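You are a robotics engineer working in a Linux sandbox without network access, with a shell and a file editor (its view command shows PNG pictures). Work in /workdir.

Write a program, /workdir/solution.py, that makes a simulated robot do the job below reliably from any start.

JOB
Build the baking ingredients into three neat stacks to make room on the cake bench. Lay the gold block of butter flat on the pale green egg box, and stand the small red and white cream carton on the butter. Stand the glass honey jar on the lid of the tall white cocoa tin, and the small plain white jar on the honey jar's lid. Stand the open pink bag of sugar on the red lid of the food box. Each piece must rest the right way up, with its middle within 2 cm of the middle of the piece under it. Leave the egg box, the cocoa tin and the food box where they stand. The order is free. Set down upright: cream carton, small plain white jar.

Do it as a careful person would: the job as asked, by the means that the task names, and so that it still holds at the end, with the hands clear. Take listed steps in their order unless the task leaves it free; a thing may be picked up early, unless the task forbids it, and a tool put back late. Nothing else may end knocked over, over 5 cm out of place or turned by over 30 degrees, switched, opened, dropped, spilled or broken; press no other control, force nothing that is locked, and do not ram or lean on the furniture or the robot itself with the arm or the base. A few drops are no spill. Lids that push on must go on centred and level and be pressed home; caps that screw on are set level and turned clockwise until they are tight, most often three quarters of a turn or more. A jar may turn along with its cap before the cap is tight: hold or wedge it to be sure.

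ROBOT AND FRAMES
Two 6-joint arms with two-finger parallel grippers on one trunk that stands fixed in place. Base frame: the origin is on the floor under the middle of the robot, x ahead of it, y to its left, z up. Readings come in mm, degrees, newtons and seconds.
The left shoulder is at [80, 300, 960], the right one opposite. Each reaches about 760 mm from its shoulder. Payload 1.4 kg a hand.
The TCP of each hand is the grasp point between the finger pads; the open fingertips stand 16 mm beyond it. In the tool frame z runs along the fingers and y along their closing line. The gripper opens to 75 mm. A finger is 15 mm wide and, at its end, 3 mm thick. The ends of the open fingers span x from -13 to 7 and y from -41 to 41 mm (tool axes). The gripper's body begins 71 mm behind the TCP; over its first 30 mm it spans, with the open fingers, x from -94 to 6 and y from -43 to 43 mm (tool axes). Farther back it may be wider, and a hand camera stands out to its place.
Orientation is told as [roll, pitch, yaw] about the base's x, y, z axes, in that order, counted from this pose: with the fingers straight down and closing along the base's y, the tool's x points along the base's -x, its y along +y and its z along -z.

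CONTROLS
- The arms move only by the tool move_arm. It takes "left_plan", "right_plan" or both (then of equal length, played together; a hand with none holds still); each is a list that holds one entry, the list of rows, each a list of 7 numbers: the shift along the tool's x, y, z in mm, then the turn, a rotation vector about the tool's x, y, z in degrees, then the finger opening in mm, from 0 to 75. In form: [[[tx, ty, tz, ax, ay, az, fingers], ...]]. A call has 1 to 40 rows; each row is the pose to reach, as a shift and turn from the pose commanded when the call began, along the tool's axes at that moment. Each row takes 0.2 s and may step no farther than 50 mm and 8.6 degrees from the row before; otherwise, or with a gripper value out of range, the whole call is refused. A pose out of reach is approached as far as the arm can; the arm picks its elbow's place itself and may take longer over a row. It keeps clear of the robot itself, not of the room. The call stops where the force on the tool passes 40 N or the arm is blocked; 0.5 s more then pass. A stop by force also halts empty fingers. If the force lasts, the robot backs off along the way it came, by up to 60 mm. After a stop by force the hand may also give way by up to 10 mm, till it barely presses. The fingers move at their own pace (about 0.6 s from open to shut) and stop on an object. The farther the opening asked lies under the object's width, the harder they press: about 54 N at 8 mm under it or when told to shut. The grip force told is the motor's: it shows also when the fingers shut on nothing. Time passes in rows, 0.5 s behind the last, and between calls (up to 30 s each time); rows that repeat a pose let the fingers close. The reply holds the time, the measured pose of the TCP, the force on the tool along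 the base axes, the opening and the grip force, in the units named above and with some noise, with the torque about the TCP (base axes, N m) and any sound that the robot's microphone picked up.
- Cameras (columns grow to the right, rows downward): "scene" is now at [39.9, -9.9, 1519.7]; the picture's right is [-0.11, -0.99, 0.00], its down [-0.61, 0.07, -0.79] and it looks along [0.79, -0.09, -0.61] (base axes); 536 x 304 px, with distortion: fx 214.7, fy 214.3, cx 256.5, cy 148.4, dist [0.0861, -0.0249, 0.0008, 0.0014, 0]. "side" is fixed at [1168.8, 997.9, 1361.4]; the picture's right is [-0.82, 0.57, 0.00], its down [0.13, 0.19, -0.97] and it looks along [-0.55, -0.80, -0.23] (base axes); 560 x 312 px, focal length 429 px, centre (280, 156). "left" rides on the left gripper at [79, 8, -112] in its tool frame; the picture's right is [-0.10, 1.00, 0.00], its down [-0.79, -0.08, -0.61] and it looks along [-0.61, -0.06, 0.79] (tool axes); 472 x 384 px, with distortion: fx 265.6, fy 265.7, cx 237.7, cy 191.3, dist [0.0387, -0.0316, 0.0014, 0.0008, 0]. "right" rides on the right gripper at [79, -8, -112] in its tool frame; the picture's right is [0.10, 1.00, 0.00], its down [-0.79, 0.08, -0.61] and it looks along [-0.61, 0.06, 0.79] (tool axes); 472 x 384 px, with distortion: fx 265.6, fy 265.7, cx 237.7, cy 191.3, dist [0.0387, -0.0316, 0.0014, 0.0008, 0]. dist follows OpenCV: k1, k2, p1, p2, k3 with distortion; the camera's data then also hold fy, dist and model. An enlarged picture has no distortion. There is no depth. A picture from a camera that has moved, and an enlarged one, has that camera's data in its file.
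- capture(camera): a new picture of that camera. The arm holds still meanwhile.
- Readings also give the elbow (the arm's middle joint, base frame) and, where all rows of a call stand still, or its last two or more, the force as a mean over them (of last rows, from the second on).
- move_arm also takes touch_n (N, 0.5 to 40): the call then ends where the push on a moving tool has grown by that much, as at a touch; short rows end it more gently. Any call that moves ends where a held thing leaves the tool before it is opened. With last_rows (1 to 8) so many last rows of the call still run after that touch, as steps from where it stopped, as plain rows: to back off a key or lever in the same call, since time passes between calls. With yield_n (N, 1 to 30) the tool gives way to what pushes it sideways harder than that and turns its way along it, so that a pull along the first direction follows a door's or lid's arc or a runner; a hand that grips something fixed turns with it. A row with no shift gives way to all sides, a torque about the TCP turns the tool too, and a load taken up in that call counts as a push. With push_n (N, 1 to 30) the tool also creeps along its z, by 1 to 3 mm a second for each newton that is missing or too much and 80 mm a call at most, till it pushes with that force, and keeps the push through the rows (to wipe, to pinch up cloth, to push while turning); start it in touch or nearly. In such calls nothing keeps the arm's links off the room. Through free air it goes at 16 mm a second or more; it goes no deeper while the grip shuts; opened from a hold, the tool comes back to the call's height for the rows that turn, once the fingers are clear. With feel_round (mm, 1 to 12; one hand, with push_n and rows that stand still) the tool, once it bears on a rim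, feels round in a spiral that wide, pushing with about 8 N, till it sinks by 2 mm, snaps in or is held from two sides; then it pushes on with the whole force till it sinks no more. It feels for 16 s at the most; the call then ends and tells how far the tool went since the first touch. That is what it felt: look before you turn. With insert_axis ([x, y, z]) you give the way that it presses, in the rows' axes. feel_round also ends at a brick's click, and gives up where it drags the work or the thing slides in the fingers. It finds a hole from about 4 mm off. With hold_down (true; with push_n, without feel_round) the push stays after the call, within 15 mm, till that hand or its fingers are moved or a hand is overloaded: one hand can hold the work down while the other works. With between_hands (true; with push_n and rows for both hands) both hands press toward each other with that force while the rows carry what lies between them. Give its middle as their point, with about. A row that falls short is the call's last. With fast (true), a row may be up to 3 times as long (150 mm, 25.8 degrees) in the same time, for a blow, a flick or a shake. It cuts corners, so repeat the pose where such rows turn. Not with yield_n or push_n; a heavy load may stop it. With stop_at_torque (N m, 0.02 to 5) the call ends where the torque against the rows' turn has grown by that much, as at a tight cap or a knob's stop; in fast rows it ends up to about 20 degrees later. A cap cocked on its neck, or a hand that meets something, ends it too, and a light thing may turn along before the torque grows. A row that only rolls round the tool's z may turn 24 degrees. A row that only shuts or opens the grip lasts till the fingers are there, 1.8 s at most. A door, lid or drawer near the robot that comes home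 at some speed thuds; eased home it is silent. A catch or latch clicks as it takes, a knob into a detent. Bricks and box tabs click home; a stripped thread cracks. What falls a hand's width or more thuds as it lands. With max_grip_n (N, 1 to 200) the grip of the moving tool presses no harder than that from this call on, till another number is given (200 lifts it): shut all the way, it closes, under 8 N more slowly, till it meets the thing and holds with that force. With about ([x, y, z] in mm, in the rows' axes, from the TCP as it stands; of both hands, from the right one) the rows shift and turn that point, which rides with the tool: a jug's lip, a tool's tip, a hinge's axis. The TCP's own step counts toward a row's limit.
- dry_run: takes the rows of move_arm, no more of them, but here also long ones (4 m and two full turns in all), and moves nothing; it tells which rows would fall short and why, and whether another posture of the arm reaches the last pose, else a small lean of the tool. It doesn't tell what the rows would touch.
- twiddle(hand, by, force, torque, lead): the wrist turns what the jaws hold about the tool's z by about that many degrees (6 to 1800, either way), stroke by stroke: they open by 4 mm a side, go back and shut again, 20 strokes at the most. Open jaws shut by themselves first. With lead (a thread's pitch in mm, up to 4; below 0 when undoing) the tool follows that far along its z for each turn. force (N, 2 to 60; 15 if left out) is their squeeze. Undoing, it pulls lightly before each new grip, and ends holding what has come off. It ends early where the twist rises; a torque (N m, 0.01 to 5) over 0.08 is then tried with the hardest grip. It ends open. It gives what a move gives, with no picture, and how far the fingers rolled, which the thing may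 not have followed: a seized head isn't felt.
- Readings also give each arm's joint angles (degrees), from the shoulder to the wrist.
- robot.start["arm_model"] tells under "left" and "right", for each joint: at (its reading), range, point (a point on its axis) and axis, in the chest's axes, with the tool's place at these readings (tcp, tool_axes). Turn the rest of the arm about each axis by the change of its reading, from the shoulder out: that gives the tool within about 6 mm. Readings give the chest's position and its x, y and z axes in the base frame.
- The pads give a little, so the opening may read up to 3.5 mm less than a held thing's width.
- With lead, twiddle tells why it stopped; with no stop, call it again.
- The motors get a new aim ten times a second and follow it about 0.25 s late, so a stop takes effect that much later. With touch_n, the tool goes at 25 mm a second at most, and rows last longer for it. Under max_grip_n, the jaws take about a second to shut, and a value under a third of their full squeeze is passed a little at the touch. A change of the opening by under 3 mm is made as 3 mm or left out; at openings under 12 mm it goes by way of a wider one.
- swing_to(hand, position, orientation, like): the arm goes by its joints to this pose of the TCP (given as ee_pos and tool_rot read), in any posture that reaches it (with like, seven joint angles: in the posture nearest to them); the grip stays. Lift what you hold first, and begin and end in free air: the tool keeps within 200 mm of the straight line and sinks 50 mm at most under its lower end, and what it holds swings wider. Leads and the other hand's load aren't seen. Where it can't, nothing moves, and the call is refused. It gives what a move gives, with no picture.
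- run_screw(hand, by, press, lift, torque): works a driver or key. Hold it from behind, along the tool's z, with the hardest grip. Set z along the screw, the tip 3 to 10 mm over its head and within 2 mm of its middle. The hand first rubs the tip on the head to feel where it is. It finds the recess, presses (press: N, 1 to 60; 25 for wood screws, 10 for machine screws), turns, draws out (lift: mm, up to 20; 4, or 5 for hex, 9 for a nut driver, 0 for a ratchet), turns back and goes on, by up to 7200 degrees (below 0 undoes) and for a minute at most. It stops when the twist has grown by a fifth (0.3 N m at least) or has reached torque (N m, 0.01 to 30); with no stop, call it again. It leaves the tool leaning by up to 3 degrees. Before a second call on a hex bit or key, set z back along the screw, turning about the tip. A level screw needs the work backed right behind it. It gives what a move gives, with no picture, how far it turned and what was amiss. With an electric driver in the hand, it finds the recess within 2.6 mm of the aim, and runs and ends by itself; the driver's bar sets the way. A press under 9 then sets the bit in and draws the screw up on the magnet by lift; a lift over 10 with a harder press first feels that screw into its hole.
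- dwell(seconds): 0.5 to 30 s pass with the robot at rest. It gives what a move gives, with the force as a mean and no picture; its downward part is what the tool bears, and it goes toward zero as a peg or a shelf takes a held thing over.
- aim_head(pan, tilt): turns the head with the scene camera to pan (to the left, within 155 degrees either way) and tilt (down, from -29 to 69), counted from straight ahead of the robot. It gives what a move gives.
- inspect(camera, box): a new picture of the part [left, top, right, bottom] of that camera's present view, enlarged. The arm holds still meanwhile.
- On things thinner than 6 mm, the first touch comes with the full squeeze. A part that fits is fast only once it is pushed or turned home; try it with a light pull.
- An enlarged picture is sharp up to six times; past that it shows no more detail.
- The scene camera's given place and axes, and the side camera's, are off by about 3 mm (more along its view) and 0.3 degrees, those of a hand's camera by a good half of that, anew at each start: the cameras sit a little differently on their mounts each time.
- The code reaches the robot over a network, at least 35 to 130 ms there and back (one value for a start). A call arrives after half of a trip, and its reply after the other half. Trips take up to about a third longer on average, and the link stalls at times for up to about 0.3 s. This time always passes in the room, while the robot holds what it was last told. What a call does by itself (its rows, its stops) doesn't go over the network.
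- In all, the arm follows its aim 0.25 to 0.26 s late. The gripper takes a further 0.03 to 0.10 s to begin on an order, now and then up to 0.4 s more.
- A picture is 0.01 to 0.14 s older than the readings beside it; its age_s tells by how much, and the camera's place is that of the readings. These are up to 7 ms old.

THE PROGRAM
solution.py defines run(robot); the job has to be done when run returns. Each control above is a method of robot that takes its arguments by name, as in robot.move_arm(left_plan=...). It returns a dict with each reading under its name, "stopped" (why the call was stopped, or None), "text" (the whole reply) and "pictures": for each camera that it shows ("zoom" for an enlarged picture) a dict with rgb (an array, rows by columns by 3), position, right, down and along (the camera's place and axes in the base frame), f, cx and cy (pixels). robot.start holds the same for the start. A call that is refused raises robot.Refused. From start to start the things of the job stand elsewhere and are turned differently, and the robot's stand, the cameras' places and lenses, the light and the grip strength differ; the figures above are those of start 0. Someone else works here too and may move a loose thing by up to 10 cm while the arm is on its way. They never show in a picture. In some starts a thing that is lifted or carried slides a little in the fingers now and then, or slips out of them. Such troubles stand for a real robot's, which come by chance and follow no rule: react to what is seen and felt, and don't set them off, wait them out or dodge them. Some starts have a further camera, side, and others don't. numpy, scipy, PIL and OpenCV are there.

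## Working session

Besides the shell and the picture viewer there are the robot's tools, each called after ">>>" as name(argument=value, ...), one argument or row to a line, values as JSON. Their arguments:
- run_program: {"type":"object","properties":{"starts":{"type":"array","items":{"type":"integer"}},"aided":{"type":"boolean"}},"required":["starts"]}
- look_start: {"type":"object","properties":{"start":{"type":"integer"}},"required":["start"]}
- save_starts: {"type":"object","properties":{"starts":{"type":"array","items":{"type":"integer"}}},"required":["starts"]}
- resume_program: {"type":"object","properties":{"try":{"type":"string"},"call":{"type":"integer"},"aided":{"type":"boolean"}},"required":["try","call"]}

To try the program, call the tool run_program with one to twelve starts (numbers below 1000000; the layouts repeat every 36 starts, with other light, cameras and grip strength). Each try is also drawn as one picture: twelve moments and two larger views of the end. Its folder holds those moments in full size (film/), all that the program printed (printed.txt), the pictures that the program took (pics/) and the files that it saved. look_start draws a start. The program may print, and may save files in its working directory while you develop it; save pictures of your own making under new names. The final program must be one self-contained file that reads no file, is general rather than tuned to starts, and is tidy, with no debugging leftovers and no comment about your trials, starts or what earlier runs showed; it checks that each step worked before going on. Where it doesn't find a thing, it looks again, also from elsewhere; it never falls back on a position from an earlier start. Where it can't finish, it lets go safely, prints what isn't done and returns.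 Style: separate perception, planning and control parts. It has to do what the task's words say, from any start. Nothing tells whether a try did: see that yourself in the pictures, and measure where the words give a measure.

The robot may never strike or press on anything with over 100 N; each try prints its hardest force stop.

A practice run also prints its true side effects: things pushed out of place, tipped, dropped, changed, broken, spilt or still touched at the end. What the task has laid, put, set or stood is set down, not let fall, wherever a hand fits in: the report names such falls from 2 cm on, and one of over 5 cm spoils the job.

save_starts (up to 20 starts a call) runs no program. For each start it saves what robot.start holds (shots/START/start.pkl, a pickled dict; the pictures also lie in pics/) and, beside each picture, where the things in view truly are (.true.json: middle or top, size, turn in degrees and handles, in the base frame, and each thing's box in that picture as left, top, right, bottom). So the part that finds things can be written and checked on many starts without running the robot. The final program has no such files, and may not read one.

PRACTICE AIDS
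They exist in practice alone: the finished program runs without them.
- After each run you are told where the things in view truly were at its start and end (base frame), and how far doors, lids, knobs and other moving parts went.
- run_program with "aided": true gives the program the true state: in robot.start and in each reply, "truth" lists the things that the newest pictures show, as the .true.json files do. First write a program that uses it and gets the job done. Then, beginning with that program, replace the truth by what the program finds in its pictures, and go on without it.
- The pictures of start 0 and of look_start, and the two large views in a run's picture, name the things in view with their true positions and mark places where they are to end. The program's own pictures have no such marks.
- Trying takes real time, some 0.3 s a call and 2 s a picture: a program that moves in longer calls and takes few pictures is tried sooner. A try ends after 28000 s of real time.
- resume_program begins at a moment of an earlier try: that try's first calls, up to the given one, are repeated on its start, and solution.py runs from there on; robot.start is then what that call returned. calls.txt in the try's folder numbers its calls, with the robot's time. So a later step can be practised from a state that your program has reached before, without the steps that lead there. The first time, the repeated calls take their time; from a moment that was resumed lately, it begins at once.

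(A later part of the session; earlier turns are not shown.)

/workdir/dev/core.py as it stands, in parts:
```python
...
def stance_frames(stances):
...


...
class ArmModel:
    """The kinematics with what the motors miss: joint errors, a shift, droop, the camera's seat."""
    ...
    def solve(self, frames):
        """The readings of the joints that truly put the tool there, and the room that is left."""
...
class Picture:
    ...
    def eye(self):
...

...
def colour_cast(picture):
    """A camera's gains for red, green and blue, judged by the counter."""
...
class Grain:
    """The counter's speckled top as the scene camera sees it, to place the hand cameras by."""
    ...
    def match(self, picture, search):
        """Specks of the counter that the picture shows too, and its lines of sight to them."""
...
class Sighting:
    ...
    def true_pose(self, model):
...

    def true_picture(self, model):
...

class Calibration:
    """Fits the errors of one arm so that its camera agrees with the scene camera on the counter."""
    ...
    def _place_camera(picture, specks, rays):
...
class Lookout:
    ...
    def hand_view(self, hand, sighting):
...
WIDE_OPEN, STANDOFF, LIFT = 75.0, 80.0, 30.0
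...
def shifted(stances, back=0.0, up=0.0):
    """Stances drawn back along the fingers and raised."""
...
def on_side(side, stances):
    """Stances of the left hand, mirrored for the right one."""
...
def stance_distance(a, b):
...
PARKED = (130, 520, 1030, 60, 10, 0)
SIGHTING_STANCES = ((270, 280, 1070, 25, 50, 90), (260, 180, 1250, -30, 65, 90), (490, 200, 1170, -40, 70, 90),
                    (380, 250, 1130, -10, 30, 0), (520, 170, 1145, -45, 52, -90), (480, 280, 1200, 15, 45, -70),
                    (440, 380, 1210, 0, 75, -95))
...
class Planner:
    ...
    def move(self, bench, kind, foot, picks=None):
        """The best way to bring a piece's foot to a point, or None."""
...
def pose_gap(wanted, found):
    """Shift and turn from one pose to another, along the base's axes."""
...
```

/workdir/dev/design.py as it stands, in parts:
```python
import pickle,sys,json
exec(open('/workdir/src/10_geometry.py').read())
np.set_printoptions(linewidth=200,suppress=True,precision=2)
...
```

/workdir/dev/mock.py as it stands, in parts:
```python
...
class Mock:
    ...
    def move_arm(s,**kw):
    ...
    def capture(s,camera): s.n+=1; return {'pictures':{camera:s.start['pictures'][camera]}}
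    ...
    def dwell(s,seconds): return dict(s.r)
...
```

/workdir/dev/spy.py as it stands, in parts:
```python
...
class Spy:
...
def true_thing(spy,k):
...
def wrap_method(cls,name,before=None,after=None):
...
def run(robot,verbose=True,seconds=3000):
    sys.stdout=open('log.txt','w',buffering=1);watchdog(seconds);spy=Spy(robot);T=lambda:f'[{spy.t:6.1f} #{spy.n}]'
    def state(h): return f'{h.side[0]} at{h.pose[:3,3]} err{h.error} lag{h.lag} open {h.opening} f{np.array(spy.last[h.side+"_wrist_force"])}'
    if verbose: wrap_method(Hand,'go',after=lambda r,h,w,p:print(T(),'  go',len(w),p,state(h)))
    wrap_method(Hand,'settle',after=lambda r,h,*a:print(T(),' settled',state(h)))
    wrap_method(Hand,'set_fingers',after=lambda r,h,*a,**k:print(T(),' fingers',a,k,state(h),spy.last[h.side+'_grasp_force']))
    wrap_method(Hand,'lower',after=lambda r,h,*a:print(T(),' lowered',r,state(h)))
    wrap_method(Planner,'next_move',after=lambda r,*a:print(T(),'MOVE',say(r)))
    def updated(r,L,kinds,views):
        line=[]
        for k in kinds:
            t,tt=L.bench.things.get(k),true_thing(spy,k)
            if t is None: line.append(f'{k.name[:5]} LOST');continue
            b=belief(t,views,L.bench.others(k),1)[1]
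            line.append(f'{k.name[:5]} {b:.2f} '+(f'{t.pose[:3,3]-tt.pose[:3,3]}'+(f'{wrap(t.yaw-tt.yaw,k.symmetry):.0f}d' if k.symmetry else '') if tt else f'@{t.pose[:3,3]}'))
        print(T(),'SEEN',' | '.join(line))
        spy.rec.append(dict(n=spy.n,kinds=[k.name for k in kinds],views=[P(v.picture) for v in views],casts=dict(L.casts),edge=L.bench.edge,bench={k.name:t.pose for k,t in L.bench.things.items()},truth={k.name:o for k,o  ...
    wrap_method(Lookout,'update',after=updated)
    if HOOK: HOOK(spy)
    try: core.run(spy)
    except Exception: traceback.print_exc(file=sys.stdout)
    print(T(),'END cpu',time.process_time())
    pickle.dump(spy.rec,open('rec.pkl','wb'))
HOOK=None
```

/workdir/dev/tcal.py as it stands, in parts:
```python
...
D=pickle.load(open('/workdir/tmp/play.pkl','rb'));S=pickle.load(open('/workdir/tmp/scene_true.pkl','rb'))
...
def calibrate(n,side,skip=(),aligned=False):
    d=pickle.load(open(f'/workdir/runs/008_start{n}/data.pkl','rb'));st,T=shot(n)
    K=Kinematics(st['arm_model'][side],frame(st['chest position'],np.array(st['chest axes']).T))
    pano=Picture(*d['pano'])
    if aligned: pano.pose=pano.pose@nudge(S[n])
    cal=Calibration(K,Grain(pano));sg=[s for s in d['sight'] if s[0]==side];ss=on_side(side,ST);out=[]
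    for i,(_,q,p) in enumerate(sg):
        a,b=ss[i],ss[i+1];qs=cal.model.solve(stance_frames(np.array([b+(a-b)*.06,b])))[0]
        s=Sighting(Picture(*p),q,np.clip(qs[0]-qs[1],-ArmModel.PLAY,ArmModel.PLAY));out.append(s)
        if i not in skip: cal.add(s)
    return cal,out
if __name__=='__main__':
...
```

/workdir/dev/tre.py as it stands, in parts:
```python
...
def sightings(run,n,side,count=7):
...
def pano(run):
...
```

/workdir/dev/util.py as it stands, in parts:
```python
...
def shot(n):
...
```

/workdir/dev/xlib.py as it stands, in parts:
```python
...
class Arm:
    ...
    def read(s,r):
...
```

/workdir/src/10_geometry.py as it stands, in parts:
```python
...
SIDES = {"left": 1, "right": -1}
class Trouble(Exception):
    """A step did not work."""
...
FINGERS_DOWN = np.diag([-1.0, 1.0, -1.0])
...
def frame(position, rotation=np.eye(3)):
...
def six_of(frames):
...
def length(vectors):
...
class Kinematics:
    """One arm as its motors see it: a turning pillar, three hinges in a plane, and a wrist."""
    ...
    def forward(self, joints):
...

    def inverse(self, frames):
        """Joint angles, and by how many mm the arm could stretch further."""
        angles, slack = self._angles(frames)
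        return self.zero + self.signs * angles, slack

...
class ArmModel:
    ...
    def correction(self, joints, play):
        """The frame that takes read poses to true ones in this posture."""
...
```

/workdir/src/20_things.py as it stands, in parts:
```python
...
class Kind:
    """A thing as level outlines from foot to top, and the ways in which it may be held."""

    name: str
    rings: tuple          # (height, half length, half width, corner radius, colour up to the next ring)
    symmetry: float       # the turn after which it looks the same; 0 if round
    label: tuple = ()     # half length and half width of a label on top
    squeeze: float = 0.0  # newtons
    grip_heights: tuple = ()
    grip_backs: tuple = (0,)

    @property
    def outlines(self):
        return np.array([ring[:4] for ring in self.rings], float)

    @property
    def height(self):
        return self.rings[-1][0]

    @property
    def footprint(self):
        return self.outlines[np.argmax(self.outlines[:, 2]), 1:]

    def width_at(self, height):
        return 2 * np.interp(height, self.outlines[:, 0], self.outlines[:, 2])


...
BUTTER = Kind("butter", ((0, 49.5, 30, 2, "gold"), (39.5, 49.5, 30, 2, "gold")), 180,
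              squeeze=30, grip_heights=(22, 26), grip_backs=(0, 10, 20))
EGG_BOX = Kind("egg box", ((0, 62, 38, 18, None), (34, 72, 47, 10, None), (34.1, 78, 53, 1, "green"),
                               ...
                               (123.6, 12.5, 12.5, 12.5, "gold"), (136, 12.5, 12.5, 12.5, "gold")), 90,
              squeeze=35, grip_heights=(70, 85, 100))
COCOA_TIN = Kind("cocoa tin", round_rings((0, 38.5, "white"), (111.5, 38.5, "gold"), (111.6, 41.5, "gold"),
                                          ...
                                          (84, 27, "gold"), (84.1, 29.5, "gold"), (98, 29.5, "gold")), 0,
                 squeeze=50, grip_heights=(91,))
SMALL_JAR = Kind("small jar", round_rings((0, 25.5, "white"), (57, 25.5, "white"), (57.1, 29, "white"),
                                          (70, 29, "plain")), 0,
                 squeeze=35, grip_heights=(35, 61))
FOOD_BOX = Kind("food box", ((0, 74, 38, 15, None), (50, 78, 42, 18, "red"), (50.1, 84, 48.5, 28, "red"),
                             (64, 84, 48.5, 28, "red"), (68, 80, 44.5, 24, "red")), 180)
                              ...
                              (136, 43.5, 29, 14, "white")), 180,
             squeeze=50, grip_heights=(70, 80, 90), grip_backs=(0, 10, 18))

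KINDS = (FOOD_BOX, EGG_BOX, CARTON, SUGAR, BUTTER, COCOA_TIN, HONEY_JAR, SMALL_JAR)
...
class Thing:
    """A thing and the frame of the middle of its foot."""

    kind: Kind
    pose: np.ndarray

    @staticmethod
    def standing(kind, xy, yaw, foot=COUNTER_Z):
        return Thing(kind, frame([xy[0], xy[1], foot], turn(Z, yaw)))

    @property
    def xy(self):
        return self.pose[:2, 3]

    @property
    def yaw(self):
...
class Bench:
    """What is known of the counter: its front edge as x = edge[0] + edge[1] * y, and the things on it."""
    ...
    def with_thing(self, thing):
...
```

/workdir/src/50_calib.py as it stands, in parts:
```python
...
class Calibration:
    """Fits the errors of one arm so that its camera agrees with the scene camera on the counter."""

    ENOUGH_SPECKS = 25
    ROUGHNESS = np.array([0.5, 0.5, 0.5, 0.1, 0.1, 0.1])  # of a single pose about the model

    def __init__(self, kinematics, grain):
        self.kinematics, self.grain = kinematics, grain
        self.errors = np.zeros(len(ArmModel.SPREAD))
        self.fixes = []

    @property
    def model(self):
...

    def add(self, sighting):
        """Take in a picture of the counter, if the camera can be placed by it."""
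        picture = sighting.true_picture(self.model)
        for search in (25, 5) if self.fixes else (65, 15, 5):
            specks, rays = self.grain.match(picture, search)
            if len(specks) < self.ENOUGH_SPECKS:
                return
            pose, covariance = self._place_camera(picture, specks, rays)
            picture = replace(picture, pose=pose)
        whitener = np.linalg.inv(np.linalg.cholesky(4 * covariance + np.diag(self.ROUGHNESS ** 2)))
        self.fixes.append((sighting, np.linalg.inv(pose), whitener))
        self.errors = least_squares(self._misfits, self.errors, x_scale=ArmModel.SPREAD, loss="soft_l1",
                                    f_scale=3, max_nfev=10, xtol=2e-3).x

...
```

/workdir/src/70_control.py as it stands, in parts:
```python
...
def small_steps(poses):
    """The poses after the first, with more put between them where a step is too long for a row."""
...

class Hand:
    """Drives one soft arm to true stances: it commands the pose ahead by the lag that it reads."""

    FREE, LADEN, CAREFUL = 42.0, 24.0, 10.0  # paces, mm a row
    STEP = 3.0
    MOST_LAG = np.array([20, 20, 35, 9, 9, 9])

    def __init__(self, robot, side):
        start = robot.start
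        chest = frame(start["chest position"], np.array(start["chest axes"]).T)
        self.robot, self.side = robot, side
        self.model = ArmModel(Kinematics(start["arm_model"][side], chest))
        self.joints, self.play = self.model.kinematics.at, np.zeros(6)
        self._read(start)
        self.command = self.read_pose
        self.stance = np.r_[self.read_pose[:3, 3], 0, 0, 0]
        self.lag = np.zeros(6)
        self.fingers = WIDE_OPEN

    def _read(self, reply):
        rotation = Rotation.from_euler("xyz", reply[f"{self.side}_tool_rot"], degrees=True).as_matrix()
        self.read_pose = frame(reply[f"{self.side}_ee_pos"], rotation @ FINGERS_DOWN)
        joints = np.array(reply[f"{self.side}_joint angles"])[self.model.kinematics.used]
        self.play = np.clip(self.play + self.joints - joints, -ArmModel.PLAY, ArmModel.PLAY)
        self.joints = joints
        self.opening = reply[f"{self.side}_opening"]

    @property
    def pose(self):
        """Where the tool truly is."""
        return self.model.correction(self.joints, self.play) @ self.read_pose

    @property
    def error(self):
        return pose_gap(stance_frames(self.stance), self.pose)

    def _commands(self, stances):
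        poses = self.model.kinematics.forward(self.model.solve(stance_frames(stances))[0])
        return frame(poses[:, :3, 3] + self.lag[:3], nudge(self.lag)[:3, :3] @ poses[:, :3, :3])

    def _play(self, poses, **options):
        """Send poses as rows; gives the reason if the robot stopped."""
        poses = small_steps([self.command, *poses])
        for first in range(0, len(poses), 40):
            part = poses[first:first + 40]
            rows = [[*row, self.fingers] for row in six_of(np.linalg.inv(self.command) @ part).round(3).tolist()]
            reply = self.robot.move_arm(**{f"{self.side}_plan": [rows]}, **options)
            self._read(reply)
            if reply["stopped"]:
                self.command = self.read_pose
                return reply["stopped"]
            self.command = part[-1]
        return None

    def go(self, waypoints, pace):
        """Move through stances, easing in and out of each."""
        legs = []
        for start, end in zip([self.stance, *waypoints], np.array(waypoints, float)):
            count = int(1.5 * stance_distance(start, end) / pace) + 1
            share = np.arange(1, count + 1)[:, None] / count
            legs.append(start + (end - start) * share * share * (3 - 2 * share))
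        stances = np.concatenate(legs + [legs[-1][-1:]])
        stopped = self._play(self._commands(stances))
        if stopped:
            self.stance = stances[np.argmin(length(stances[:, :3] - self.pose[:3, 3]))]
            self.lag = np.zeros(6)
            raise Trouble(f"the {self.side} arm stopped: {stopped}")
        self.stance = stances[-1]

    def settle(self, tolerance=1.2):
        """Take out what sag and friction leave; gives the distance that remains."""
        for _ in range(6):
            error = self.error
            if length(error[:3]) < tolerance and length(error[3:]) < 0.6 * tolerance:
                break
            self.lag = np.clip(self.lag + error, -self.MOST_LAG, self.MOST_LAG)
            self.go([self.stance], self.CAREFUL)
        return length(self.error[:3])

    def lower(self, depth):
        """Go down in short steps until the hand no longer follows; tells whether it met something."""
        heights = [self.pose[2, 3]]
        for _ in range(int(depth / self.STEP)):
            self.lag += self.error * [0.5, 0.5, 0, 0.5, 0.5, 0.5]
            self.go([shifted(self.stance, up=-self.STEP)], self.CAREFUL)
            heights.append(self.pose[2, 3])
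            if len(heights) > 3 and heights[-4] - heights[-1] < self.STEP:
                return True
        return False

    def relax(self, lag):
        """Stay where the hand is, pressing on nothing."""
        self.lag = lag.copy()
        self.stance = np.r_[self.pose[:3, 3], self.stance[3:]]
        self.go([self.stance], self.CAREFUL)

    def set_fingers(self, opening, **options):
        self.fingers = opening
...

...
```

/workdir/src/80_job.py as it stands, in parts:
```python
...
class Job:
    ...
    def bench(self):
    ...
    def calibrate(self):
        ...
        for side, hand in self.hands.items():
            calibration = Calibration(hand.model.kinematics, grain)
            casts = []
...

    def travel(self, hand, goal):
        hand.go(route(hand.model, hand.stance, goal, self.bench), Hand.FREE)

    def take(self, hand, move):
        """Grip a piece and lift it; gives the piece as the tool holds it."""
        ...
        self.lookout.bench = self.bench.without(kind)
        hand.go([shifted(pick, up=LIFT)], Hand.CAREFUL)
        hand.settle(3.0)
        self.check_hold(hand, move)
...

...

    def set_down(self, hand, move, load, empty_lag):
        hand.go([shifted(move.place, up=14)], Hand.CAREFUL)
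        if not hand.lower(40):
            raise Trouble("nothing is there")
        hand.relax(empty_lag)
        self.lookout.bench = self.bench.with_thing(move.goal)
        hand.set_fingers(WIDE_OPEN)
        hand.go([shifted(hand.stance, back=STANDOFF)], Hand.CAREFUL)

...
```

```bash
cd /workdir/dev; python3 - <<'E'
from tre import *
run='/workdir/runs/010_start7'
K,S=sightings(run,7,'right',8);G=Grain(pano(run))
import tcal
good=tcal.calibrate(7,'right')[0].model
cal=Calibration(K,G);prev=ArmModel(K).solve(stance_frames(on_side('right',PARKED)))[0]
for s in S[:7]:
    s.play=np.clip(prev-s.joints,-ArmModel.PLAY,ArmModel.PLAY);prev=s.joints;T=s.true_pose(good);p=s.true_picture(cal.model);print('start',pose_gap(p.pose,T))
    for r in (25,5) if cal.fixes else (65,15,5):
        a,b=G.match(p,r)
        if len(a)<25: print('  few',len(a));break
        p=replace(p,pose=cal._place_camera(p,a,b)[0]);print('  ',r,len(a),pose_gap(p.pose,T))
    cal.add(s);print('   model',pose_gap(s.true_pose(cal.model),T),cal.errors)
E
```

```text
start [11.08 -0.16  4.97 -3.81  4.17  1.47]
  few 16
   model [11.08 -0.16  4.97 -3.81  4.17  1.47] [0. 0. 0. 0. 0. 0. 0. 0. 0. 0. 0. 0. 0. 0. 0. 0. 0. 0. 0. 0. 0. 0.]
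start [11.95  7.59 -0.8  -5.25  1.27  1.43]
  few 17
   model [11.95  7.59 -0.8  -5.25  1.27  1.43] [0. 0. 0. 0. 0. 0. 0. 0. 0. 0. 0. 0. 0. 0. 0. 0. 0. 0. 0. 0. 0. 0.]
start [ 9.79  6.64 -9.98 -1.96  2.42  1.41]
   65 42 [  6.65   0.16 -27.41  -1.6    2.14  -0.15]
   15 44 [ -3.84   6.53 -36.17  -1.57   0.07  -0.37]
   5 47 [ -1.02   5.17 -35.28  -1.55   0.3   -0.15]
   model [ -0.58   4.14 -25.59  -2.18   0.88  -0.24] [ -0.23   0.32   0.86  -2.75   1.41   0.17  -0.01  -0.06  -0.06   0.03  -0.05  -0.01 -12.11   0.93 -14.82   0.82   0.02   0.98   0.04  -0.01  -0.05  -0.  ]
start [  2.2   -0.55 -19.02  -1.82   1.99   1.04]
   25 36 [-17.48   8.86 -37.6   -1.22   0.28  -0.01]
   5 29 [-16.11  12.05 -39.63  -1.43  -0.06   0.09]
   model [ -6.43   8.35 -34.61  -1.24   1.01   0.59] [ -0.15   0.27   0.28  -3.37   1.38   0.89   0.02  -0.04  -0.28   0.16  -0.15   0.11 -16.94   8.46 -30.46   2.06  -2.28  -3.28   0.03   0.05  -0.05  -0.01]
start [ -4.57   9.26 -35.3   -0.92   0.27   0.16]
  few 24
   model [ -4.57   9.26 -35.3   -0.92   0.27   0.16] [ -0.15   0.27   0.28  -3.37   1.38   0.89   0.02  -0.04  -0.28   0.16  -0.15   0.11 -16.94   8.46 -30.46   2.06  -2.28  -3.28   0.03   0.05  -0.05  -0.01]
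start [ -2.97   9.05 -37.18  -1.24   1.27   0.13]
  few 0
   model [ -2.97   9.05 -37.18  -1.24   1.27   0.13] [ -0.15   0.27   0.28  -3.37   1.38   0.89   0.02  -0.04  -0.28   0.16  -0.15   0.11 -16.94   8.46 -30.46   2.06  -2.28  -3.28   0.03   0.05  -0.05  -0.01]
start [ -3.92   8.35 -35.71  -0.88   0.72  -0.52]
  few 0
   model [ -3.92   8.35 -35.71  -0.88   0.72  -0.52] [ -0.15   0.27   0.28  -3.37   1.38   0.89   0.02  -0.04  -0.28   0.16  -0.15   0.11 -16.94   8.46 -30.46   2.06  -2.28  -3.28   0.03   0.05  -0.05  -0.01]
```

```bash
cd /workdir; python3 - <<'E'
p='src/10_geometry.py';s=open(p).read()
s=s.replace('''    def inverse(self, frames):''','''    def rises(self, joints):
        """By how many mm each joint raises the tool for a degree."""
        return (self.forward(joints[..., None, :] + np.eye(6) / 2) - self.forward(joints[..., None, :] - np.eye(6) / 2))[..., 2, 3]

    def inverse(self, frames):''')
open(p,'w').write(s)

p='src/50_calib.py';s=open(p).read()
a=s.index("    def add(self, sighting):");b=s.index("    @staticmethod\n    def _place_camera")
s=s[:a]+'''    def add_all(self, sightings):
        """Take in the pictures that the camera can be placed by, the clearest first."""
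        ranked = sorted(sightings, key=lambda s: -len(self.grain.match(s.true_picture(self.model), self.FIRST_SEARCH)[0]))
        for sighting in [sighting for sighting in ranked if not self._add(sighting)]:
            self._add(sighting)

    def _add(self, sighting):
        picture = sighting.true_picture(self.model)
        for search in (20, 5) if self.fixes else (self.FIRST_SEARCH, 15, 5):
            specks, rays = self.grain.match(picture, search)
            if len(specks) < (self.ENOUGH_SPECKS if self.fixes else 2 * self.ENOUGH_SPECKS):
                return False
            pose, covariance = self._place_camera(picture, specks, rays)
            picture = replace(picture, pose=pose)
        whitener = np.linalg.inv(np.linalg.cholesky(4 * covariance + np.diag(self.ROUGHNESS ** 2)))
        self.fixes.append((sighting, np.linalg.inv(pose), whitener))
        self.errors = least_squares(self._misfits, self.errors, x_scale=ArmModel.SPREAD, loss="soft_l1",
                                    f_scale=3, max_nfev=10, xtol=2e-3).x
        return True

'''+s[b:]
s=s.replace("    ENOUGH_SPECKS = 25\n","    ENOUGH_SPECKS, FIRST_SEARCH = 28, 65\n")
open(p,'w').write(s)

p='dev/tcal.py';s=open(p).read()
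s=s.replace("        if i not in skip: cal.add(s)\n","    cal.add_all([s for i,s in enumerate(out) if i not in skip])\n")
open(p,'w').write(s)

p='src/20_things.py';s=open(p).read()
s=s.replace('''    squeeze: float = 0.0  # newtons
''','''    weight: float = 0.0   # newtons, roughly
    squeeze: float = 0.0
''')
s=s.replace("squeeze=30, grip_heights=(22, 26)","weight=2.4, squeeze=30, grip_heights=(22, 26)")
s=s.replace("squeeze=35, grip_heights=(70, 85, 100)","weight=3.5, squeeze=40, grip_heights=(75, 90, 100)")
s=s.replace("squeeze=50, grip_heights=(91,)","weight=4.5, squeeze=50, grip_heights=(50, 58)")
s=s.replace("squeeze=35, grip_heights=(35, 61)","weight=1.0, squeeze=35, grip_heights=(35, 45, 61)")
s=s.replace("squeeze=50, grip_heights=(70, 80, 90)","weight=6.0, squeeze=50, grip_heights=(75, 85, 95)")
open(p,'w').write(s)

p='src/70_control.py';s=open(p).read()
s=s[:s.index("class Hand:")]+'''class Hand:
    """Drives one soft arm to true stances: each joint is commanded ahead by what friction and the load take."""

    FREE, LADEN, CAREFUL = 42.0, 24.0, 10.0  # paces, mm a row
    GIVE = 3.283 / np.array([80, 80, 80, 10, 10, 10])  # degrees for each newton and mm a degree of lever
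    MOST_LAG = np.array([1.5, 2.5, 2.5, 4, 3, 3])

    def __init__(self, robot, side):
        start = robot.start
        chest = frame(start["chest position"], np.array(start["chest axes"]).T)
        self.robot, self.side = robot, side
        self.kinematics = Kinematics(start["arm_model"][side], chest)
        self.model = ArmModel(self.kinematics)
        self.joints, self.play = self.kinematics.at, np.zeros(6)
        self._read(start)
        self.command = self.read_pose
        self.stance = np.r_[self.read_pose[:3, 3], 0, 0, 0]
        self.lag, self.load = np.zeros(6), 0.0
        self.fingers = WIDE_OPEN

    def _read(self, reply):
        rotation = Rotation.from_euler("xyz", reply[f"{self.side}_tool_rot"], degrees=True).as_matrix()
        self.read_pose = frame(reply[f"{self.side}_ee_pos"], rotation @ FINGERS_DOWN)
        joints = self.kinematics.inverse(self.read_pose)[0]
        self.play = np.clip(self.play + self.joints - joints, -ArmModel.PLAY, ArmModel.PLAY)
        self.joints = joints
        self.opening = reply[f"{self.side}_opening"]

    @property
    def pose(self):
        """Where the tool truly is."""
        return self.model.correction(self.joints, self.play) @ self.read_pose

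    @property
    def error(self):
        return pose_gap(stance_frames(self.stance), self.pose)

    def _commands(self, stances, loads):
        joints = self.model.solve(stance_frames(stances))[0]
        return self.kinematics.forward(joints + self.lag + loads * self.GIVE * self.kinematics.rises(joints))

    def _play(self, poses, **options):
        """Send poses as rows; gives the reason if the robot stopped."""
        poses = small_steps([self.command, *poses])
        for first in range(0, len(poses), 40):
            part = poses[first:first + 40]
            rows = [[*row, self.fingers] for row in six_of(np.linalg.inv(self.command) @ part).round(3).tolist()]
            reply = self.robot.move_arm(**{f"{self.side}_plan": [rows]}, **options)
            self._read(reply)
            if reply["stopped"]:
                self.command = self.read_pose
                return reply["stopped"]
            self.command = part[-1]
        return None

    def go(self, waypoints, pace, load=None):
        """Move through stances, easing in and out of each; on the way take up another load."""
        load = self.load if load is None else load
        legs = []
        for start, end in zip([self.stance, *waypoints], np.array(waypoints, float)):
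            count = int(max(1.5 * stance_distance(start, end) / pace, 1.5 * abs(load - self.load))) + 1
            share = np.arange(1, count + 1)[:, None] / count
            legs.append(start + (end - start) * share * share * (3 - 2 * share))
        stances = np.concatenate(legs + [legs[-1][-1:]])
        stopped = self._play(self._commands(stances, np.linspace(self.load, load, len(stances) + 1)[1:, None]))
        self.load = load
        if stopped:
            self.stance = stances[np.argmin(length(stances[:, :3] - self.pose[:3, 3]))]
            self.lag, self.load = np.zeros(6), 0.0
            raise Trouble(f"the {self.side} arm stopped: {stopped}")
        self.stance = stances[-1]

    def settle(self, tolerance=1.2):
        """Take out what sag and friction leave; gives the distance that remains."""
        for _ in range(6):
            error = self.error
            if length(error[:3]) < tolerance and length(error[3:]) < 0.6 * tolerance:
                break
            missing = self.model.solve(stance_frames(self.stance))[0] - self.joints - self.play
            if self.load:
                rises = self.kinematics.rises(self.joints)
                more = (missing @ rises) / (self.GIVE * rises @ rises)
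                self.load += more
                missing -= more * self.GIVE * rises
            self.lag = np.clip(self.lag + missing, -self.MOST_LAG, self.MOST_LAG)
            self.go([self.stance], self.CAREFUL)
        return length(self.error[:3])

    def set_fingers(self, opening, **options):
        self.fingers = opening
        self._play([self.command] * 4, **options)

    def wait(self):
        self._read(self.robot.dwell(seconds=0.5))
'''
open(p,'w').write(s)

p='src/80_job.py';s=open(p).read()
a=s.index("            calibration = Calibration(");b=s.index("    def travel")
s=s[:a]+'''            sightings = []
            for stance in on_side(side, SIGHTING_STANCES):
                hand.go([stance], Hand.FREE)
                hand.wait()
                sightings.append(self.lookout.sighting(hand))
            hand.go([on_side(side, PARKED)], Hand.FREE)
            calibration = Calibration(hand.kinematics, grain)
            calibration.add_all(sightings)
            hand.model = calibration.model
            self.lookout.casts[side] = np.median([colour_cast(self.lookout.hand_view(hand, s).picture) for s in sightings], axis=0)

'''+s[b:]
s=s.replace('''        hand.go([shifted(pick, up=LIFT)], Hand.CAREFUL)
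''','''        hand.go([pick], Hand.CAREFUL, load=kind.weight)
        hand.go([shifted(pick, up=LIFT)], Hand.CAREFUL)
''')
a=s.index("    def set_down");b=s.index("        self.lookout.bench = self.bench.with_thing(move.goal)")
s=s[:a]+'''    def set_down(self, hand, move, load, empty_lag):
        hand.go([shifted(move.place, up=10)], Hand.CAREFUL)
        hand.settle(2.0)
        hand.go([shifted(move.place, up=-3)], Hand.CAREFUL / 2)
        hand.go([shifted(move.place, up=-3)], Hand.CAREFUL, load=0.0)
'''+s[b:]
s=s.replace('''                hand.set_fingers(WIDE_OPEN)
''','''                hand.go([hand.stance], Hand.CAREFUL, load=0.0)
                hand.set_fingers(WIDE_OPEN)
''')
open(p,'w').write(s)

p='dev/spy.py';s=open(p).read()
s=s.replace("    wrap_method(Hand,'lower',after=lambda r,h,*a:print(T(),' lowered',r,state(h)))\n","")
s=s.replace("err{h.error} lag{h.lag} open","err{h.error} dq{(h.kinematics.inverse(h.command)[0]-h.joints)} load {h.load:.1f} open")
s=s.replace("after=lambda r,h,w,p:print","after=lambda r,h,w,p,**k:print")
s=s.replace("    if HOOK: HOOK(spy)\n","""    spy.moves=[]
    wrap_method(Hand,'_play',before=lambda h,*a,**k:setattr(h,'q0',h.joints),after=lambda r,h,p,**k:spy.moves.append(dict(side=h.side,n=spy.n,q0=h.q0,q=h.joints,cmds=h.kinematics.inverse(np.array(p))[0],load=h.load,opening=h.opening,f=spy.last[h.side+'_wrist_force'],read=spy.last[h.side+'_joint angles'])))
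    if HOOK: HOOK(spy)
""")
s=s.replace("    pickle.dump(spy.rec,open('rec.pkl','wb'))","    pickle.dump(spy.rec,open('rec.pkl','wb'));pickle.dump(spy.moves,open('moves.pkl','wb'))")
open(p,'w').write(s)
E
cat > dev/mkmodels.py <<'E'
from tcal import *
out={}
for n in range(12):
    st,T=shot(n);d={}
    for side in SIDES:
        cal,_=calibrate(n,side,(),True);d[side]=cal.errors;print(n,side,len(cal.fixes),cal.errors[[0,1,2,3,4,5,12,13,14]].round(1),flush=True)
    out[n]=dict(errors=d,things={k.name:t.pose for k,t in T.items()})
pickle.dump(out,open('/workdir/tmp/models.pkl','wb'))
E
cat > dev/fast.py <<'E'
"""Dev-only: the job with a stored calibration and the truth in place of the cameras."""
import os,spy
from spy import *
def hook(s):
    n=int(os.getcwd().split('start')[-1].split('_')[0]);D=pickle.load(open('/workdir/tmp/models.pkl','rb'))[n];K={k.name:k for k in KINDS}
    class Truth:
        def __init__(L,robot,hands):
            L.T={K[k]:Thing(K[k],p) for k,p in D['things'].items()};L.bench=Bench(np.array([L.T[FOOD_BOX].xy[0]-235,0]),dict(L.T))
        def survey(L):
            s.capture(camera='scene')
            for k in KINDS:
                t=true_thing(s,k)
                if t: L.T[k]=t
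            L.bench=Bench(L.bench.edge,{k:t for k,t in L.T.items() if k not in s.truth or s.truth[k]['tilt']<20})
        def look_closely(L,hand,kind):
            L.survey();return L.bench.things[kind]
    def calibrate(job):
        for side,h in job.hands.items(): h.model=ArmModel(h.kinematics,D['errors'][side])
    core.Lookout=Truth;Job.calibrate=calibrate
def run(robot,**kw):
    spy.HOOK=hook;spy.run(robot,**kw)
E
cat > solution.py <<'E'
import sys; sys.path.insert(0,'/workdir/dev')
import fast
fast.Job.MOST_MOVES=6
def run(robot): fast.run(robot)
E
cd dev; python3 build.py; timeout 500 python3 mkmodels.py
```

```text
0 left 7 [ 0.6  0.3 -0.9 -0.6  1.7 -0.9 -6.3 -1.2 -3.6]
0 right 7 [ 0.6  0.4 -0.8  0.9  1.7 -1.5  0.5  2.7 -3.9]
1 left 7 [ 0.1  0.1 -0.6  0.2  0.7 -0.3 -2.6 -0.8 -3.5]
1 right 7 [-0.3  0.2 -0.  -1.1 -1.9 -2.2 -4.7 -3.3 -0.3]
2 left 7 [ 1.3 -0.5  0.5  0.9  3.6 -3.3  5.7 -3.9 -2.4]
2 right 7 [ 0.2  0.2 -0.2 -0.2  0.7  3.3 -2.5 -1.5 -0.3]
3 left 6 [  0.4  -0.2  -0.9  -2.9   0.6  -0.  -14.1  -0.4  -5.3]
3 right 7 [ 0.4  0.2 -0.1  3.1  1.3 -0.6 11.4 -1.3 -2.9]
4 left 7 [ 1.5 -0.2 -0.8  0.3  4.3 -2.5 -3.4 -3.5 -5.6]
4 right 7 [-0.3  0.1 -0.3 -0.7 -0.8  0.3 -5.8 -0.9 -1.5]
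5 left 6 [ -0.4   0.1  -0.3  -2.3  -0.8   1.6 -11.5  -0.9  -0.8]
5 right 7 [  0.2   0.1  -0.8  -2.    0.8  -0.3 -10.5  -0.2  -3.1]
6 left 7 [-0.1  0.2  0.3  1.2 -0.8  0.3  6.3  1.9 -0.7]
6 right 6 [-0.2  0.3 -0.8 -1.1 -0.7  3.1 -6.7 -1.7 -3.3]
7 left 7 [ 0.2 -0.  -0.6 -0.2  0.4  2.  -3.   1.5 -3.3]
7 right 5 [  0.4  -0.3  -0.2  -3.3   1.2   2.5 -11.9  -0.9  -1.2]
8 left 7 [ 0.4 -0.2  0.2 -0.4  0.3 -2.  -1.5  0.8 -1.7]
8 right 7 [ 0.1  0.1  0.4  4.3  0.1 -1.3 17.   0.9 -3.1]
9 left 7 [ 0.6  0.1  0.  -1.9  1.6  4.1 -7.   1.6 -0. ]
9 right 7 [ 0.6  0.  -0.3 -1.2  1.7 -1.8 -4.3  1.2 -0.9]
10 left 7 [ 0.3 -0.  -0.4  1.1  0.8  0.9  2.6  1.6 -3.7]
10 right 7 [ 0.6 -0.1  0.2 -0.9  2.  -1.5 -2.5  4.2  0.1]
11 left 7 [ 0.4  0.3 -0.3  2.1  0.8  1.   6.7  0.5 -2.9]
11 right 6 [ 0.4 -0.   0.2  3.2  0.4 -2.5 12.9 -0.4 -3.8]
```

>>> run_program(
  starts=[1,5,7,2],
  aided=true,
)

```text
start 1: the program ran to its end; ended at 302 s after 153 calls; force stops 0; side effects: none; picture: runs/011_start1/film.png
truly, at the start (base frame, mm): butter pack middle [494.0, 47.0, 930.0], turned 0.0 degrees; egg box middle [538.0, 161.0, 945.0], turned -176.0 degrees; light cream carton middle [452.0, 273.0, 976.0], turned -109.0 degrees; honey jar middle [424.0, -159.0, 958.0], turned -133.0 degrees; lid middle [573.0, -355.0, 1030.0], turned 156.0 degrees; small jar middle [480.0, -280.0, 943.0], turned -90.0 degrees; lid middle [424.0, -159.0, 1002.0], turned -133.0 degrees; bag of sugar middle [442.0, -57.0, 979.0], turned 0.0 degrees; lid middle [610.0, -40.0, 969.0], turned -90.0 degrees; jar lid middle [480.0, -280.0, 973.0], turned -90.0 degrees; lid middle [452.0, 273.0, 1041.0], turned -109.0 degrees; cocoa tin middle [573.0, -355.0, 973.0], turned 156.0 degrees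; top tool unit drawer middle [612.0, -285.0, 780.0], slid to 0.0 (shut 0.0, open 475.0); second tool unit drawer middle [612.0, -285.0, 636.0], slid to 0.0 (shut 0.0, open 475.0); left tin cupboard door middle [414.0, 464.0, 511.0], turned to 0.0 degrees (shut 0.0, open 108.0); food box middle [610.0, -40.0, 940.0], turned -90.0 degrees
truly, at the end (base frame, mm): butter pack middle [494.0, 47.0, 930.0], turned 0.0 degrees; egg box middle [538.0, 161.0, 945.0], turned -176.0 degrees; light cream carton middle [452.0, 273.0, 976.0], turned -109.0 degrees; honey jar middle [574.0, -354.0, 1087.0], turned -165.0 degrees; lid middle [573.0, -355.0, 1030.0], turned 155.0 degrees; small jar middle [480.0, -280.0, 943.0], turned -90.0 degrees; lid middle [574.0, -354.0, 1132.0], turned -165.0 degrees; bag of sugar middle [582.0, -53.0, 1045.0], turned 33.0 degrees; lid middle [607.0, -38.0, 969.0], turned -83.0 degrees; lid middle [452.0, 273.0, 1041.0], turned -109.0 degrees; jar lid middle [480.0, -280.0, 973.0], turned -90.0 degrees
truly, parts that move: top tool unit drawer slides from 0 (shut) to 475 (open) mm: 0 at the start, 0 to 0 on the way, 0 at the end; second tool unit drawer slides from 0 (shut) to 475 (open) mm: 0 at the start, 0 to 0 on the way, 0 at the end; left tin cupboard door turns from 0 (shut) to 108 (open) degrees: 0 at the start, 0 to 0 on the way, 0 at the end; turntable plate turns from 0 (shut) to 360 (open) degrees: 0 at the start, 0 to 0 on the way, 0 at the end

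start 5: the program ran to its end; ended at 336 s after 184 calls; force stops 0; side effects: food box tipped; food box was pushed out of place; food box/cap was pushed out of place; picture: runs/011_start5/film.png
truly, at the start (base frame, mm): butter pack middle [505.0, 24.0, 930.0], turned 0.0 degrees; egg box middle [635.0, 135.0, 945.0], turned -81.0 degrees; light cream carton middle [518.0, 219.0, 976.0], turned 123.0 degrees; honey jar middle [534.0, -218.0, 958.0], turned 8.0 degrees; lid middle [652.0, -257.0, 1030.0], turned 19.0 degrees; small jar middle [530.0, -330.0, 943.0], turned -90.0 degrees; lid middle [534.0, -218.0, 1002.0], turned 8.0 degrees; bag of sugar middle [527.0, -98.0, 979.0], turned 0.0 degrees; lid middle [660.0, -90.0, 969.0], turned -90.0 degrees; jar lid middle [530.0, -330.0, 973.0], turned -90.0 degrees; lid middle [518.0, 219.0, 1041.0], turned 123.0 degrees; cocoa tin middle [652.0, -257.0, 973.0], turned 19.0 degrees; top tool unit drawer middle [662.0, -335.0, 780.0], slid to 0.0 (shut 0.0, open 475.0); food box middle [660.0, -90.0, 940.0], turned -90.0 degrees; left tin cupboard door middle [464.0, 414.0, 511.0], turned to 0.0 degrees (shut 0.0, open 108.0); second tool unit drawer middle [662.0, -335.0, 636.0], slid to 0.0 (shut 0.0, open 475.0)
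truly, at the end (base frame, mm): butter pack middle [655.0, 102.0, 1000.0], turned 33.0 degrees; egg box middle [653.0, 127.0, 945.0], turned -89.0 degrees; light cream carton middle [618.0, 143.0, 1048.0], turned 72.0 degrees; honey jar middle [533.0, -224.0, 958.0], turned 8.0 degrees; lid middle [652.0, -257.0, 1030.0], turned 19.0 degrees; small jar middle [530.0, -330.0, 943.0], turned -90.0 degrees; lid middle [533.0, -224.0, 1002.0], turned 8.0 degrees; bag of sugar middle [601.0, -107.0, 979.0], turned 90.0 degrees; lid middle [660.0, -75.0, 959.0], turned -48.0 degrees; jar lid middle [530.0, -330.0, 973.0], turned -90.0 degrees
truly, parts that move: top tool unit drawer slides from 0 (shut) to 475 (open) mm: 0 at the start, 0 to 0 on the way, 0 at the end; left tin cupboard door turns from 0 (shut) to 108 (open) degrees: 0 at the start, 0 to 0 on the way, 0 at the end; second tool unit drawer slides from 0 (shut) to 475 (open) mm: 0 at the start, 0 to 0 on the way, 0 at the end; turntable plate turns from 0 (shut) to 360 (open) degrees: 0 at the start, 0 to 2 on the way, 2 at the end

start 7: the program ran to its end; ended at 330 s after 178 calls; force stops 0; side effects: sugar bag tipped; food box tipped; spilled 13 ml or g; food box was pushed out of place; food box/cap was pushed out of place; something was spilt; picture: runs/011_start7/film.png
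truly, at the start (base frame, mm): butter pack middle [421.0, 38.0, 930.0], turned 0.0 degrees; egg box middle [590.0, 164.0, 945.0], turned -101.0 degrees; light cream carton middle [413.0, 140.0, 976.0], turned -122.0 degrees; honey jar middle [408.0, -165.0, 958.0], turned -109.0 degrees; lid middle [596.0, -232.0, 1030.0], turned 79.0 degrees; small jar middle [480.0, -280.0, 943.0], turned -90.0 degrees; lid middle [408.0, -165.0, 1002.0], turned -109.0 degrees; bag of sugar middle [444.0, -71.0, 979.0], turned 0.0 degrees; lid middle [610.0, -40.0, 969.0], turned -90.0 degrees; jar lid middle [480.0, -280.0, 973.0], turned -90.0 degrees; lid middle [413.0, 140.0, 1041.0], turned -122.0 degrees; cocoa tin middle [596.0, -232.0, 973.0], turned 79.0 degrees; top tool unit drawer middle [612.0, -285.0, 780.0], slid to 0.0 (shut 0.0, open 475.0); second tool unit drawer middle [612.0, -285.0, 636.0], slid to 0.0 (shut 0.0, open 475.0); food box middle [610.0, -40.0, 940.0], turned -90.0 degrees; right tin cupboard door middle [414.0, 166.0, 511.0], turned to 0.0 degrees (shut 0.0, open 108.0)
truly, at the end (base frame, mm): butter pack middle [588.0, 167.0, 1000.0], turned -36.0 degrees; egg box middle [590.0, 164.0, 945.0], turned -101.0 degrees; light cream carton middle [413.0, 140.0, 976.0], turned -122.0 degrees; honey jar middle [597.0, -233.0, 1087.0], turned -121.0 degrees; lid middle [596.0, -232.0, 1030.0], turned 79.0 degrees; small jar middle [480.0, -280.0, 943.0], turned -90.0 degrees; lid middle [597.0, -233.0, 1132.0], turned -121.0 degrees; bag of sugar middle [464.0, -148.0, 955.0], turned -138.0 degrees; lid middle [622.0, -52.0, 959.0], turned -45.0 degrees; jar lid middle [480.0, -280.0, 973.0], turned -90.0 degrees
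truly, parts that move: top tool unit drawer slides from 0 (shut) to 475 (open) mm: 0 at the start, 0 to 0 on the way, 0 at the end; second tool unit drawer slides from 0 (shut) to 475 (open) mm: 0 at the start, 0 to 0 on the way, 0 at the end; right tin cupboard door turns from 0 (shut) to 108 (open) degrees: 0 at the start, 0 to 0 on the way, 0 at the end; turntable plate turns from 0 (shut) to 360 (open) degrees: -0.4 at the start, -0.4 to -0.4 on the way, -0.4 at the end

start 2: the program ran to its end; ended at 296 s after 154 calls; force stops 0; side effects: none; picture: runs/011_start2/film.png
truly, at the start (base frame, mm): butter pack middle [494.0, 49.0, 930.0], turned 0.0 degrees; egg box middle [630.0, 174.0, 945.0], turned -82.0 degrees; light cream carton middle [465.0, 150.0, 976.0], turned -44.0 degrees; honey jar middle [454.0, -152.0, 958.0], turned -96.0 degrees; lid middle [615.0, -240.0, 1030.0], turned 173.0 degrees; small jar middle [530.0, -330.0, 943.0], turned -90.0 degrees; lid middle [454.0, -152.0, 1002.0], turned -96.0 degrees; bag of sugar middle [551.0, -85.0, 979.0], turned 0.0 degrees; lid middle [660.0, -90.0, 969.0], turned -90.0 degrees; jar lid middle [530.0, -330.0, 973.0], turned -90.0 degrees; lid middle [465.0, 150.0, 1041.0], turned -44.0 degrees; cocoa tin middle [615.0, -240.0, 973.0], turned 173.0 degrees; top tool unit drawer middle [662.0, -335.0, 780.0], slid to 0.0 (shut 0.0, open 475.0); food box middle [660.0, -90.0, 940.0], turned -90.0 degrees; left tin cupboard door middle [464.0, 414.0, 511.0], turned to 0.0 degrees (shut 0.0, open 108.0); second tool unit drawer middle [662.0, -335.0, 636.0], slid to 0.0 (shut 0.0, open 475.0)
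truly, at the end (base frame, mm): butter pack middle [494.0, 49.0, 930.0], turned 0.0 degrees; egg box middle [630.0, 174.0, 945.0], turned -82.0 degrees; light cream carton middle [465.0, 150.0, 976.0], turned -44.0 degrees; honey jar middle [613.0, -239.0, 1087.0], turned -108.0 degrees; lid middle [615.0, -240.0, 1030.0], turned 173.0 degrees; small jar middle [530.0, -330.0, 943.0], turned -90.0 degrees; lid middle [613.0, -239.0, 1132.0], turned -108.0 degrees; bag of sugar middle [477.0, -138.0, 979.0], turned 40.0 degrees; lid middle [660.0, -90.0, 969.0], turned -90.0 degrees; jar lid middle [530.0, -330.0, 973.0], turned -90.0 degrees
truly, parts that move: top tool unit drawer slides from 0 (shut) to 475 (open) mm: 0 at the start, 0 to 0 on the way, 0 at the end; left tin cupboard door turns from 0 (shut) to 108 (open) degrees: 0 at the start, 0 to 0 on the way, 0 at the end; second tool unit drawer slides from 0 (shut) to 475 (open) mm: 0 at the start, 0 to 0 on the way, 0 at the end; turntable plate turns from 0 (shut) to 360 (open) degrees: 0 at the start, 0 to 0 on the way, 0 at the end
```

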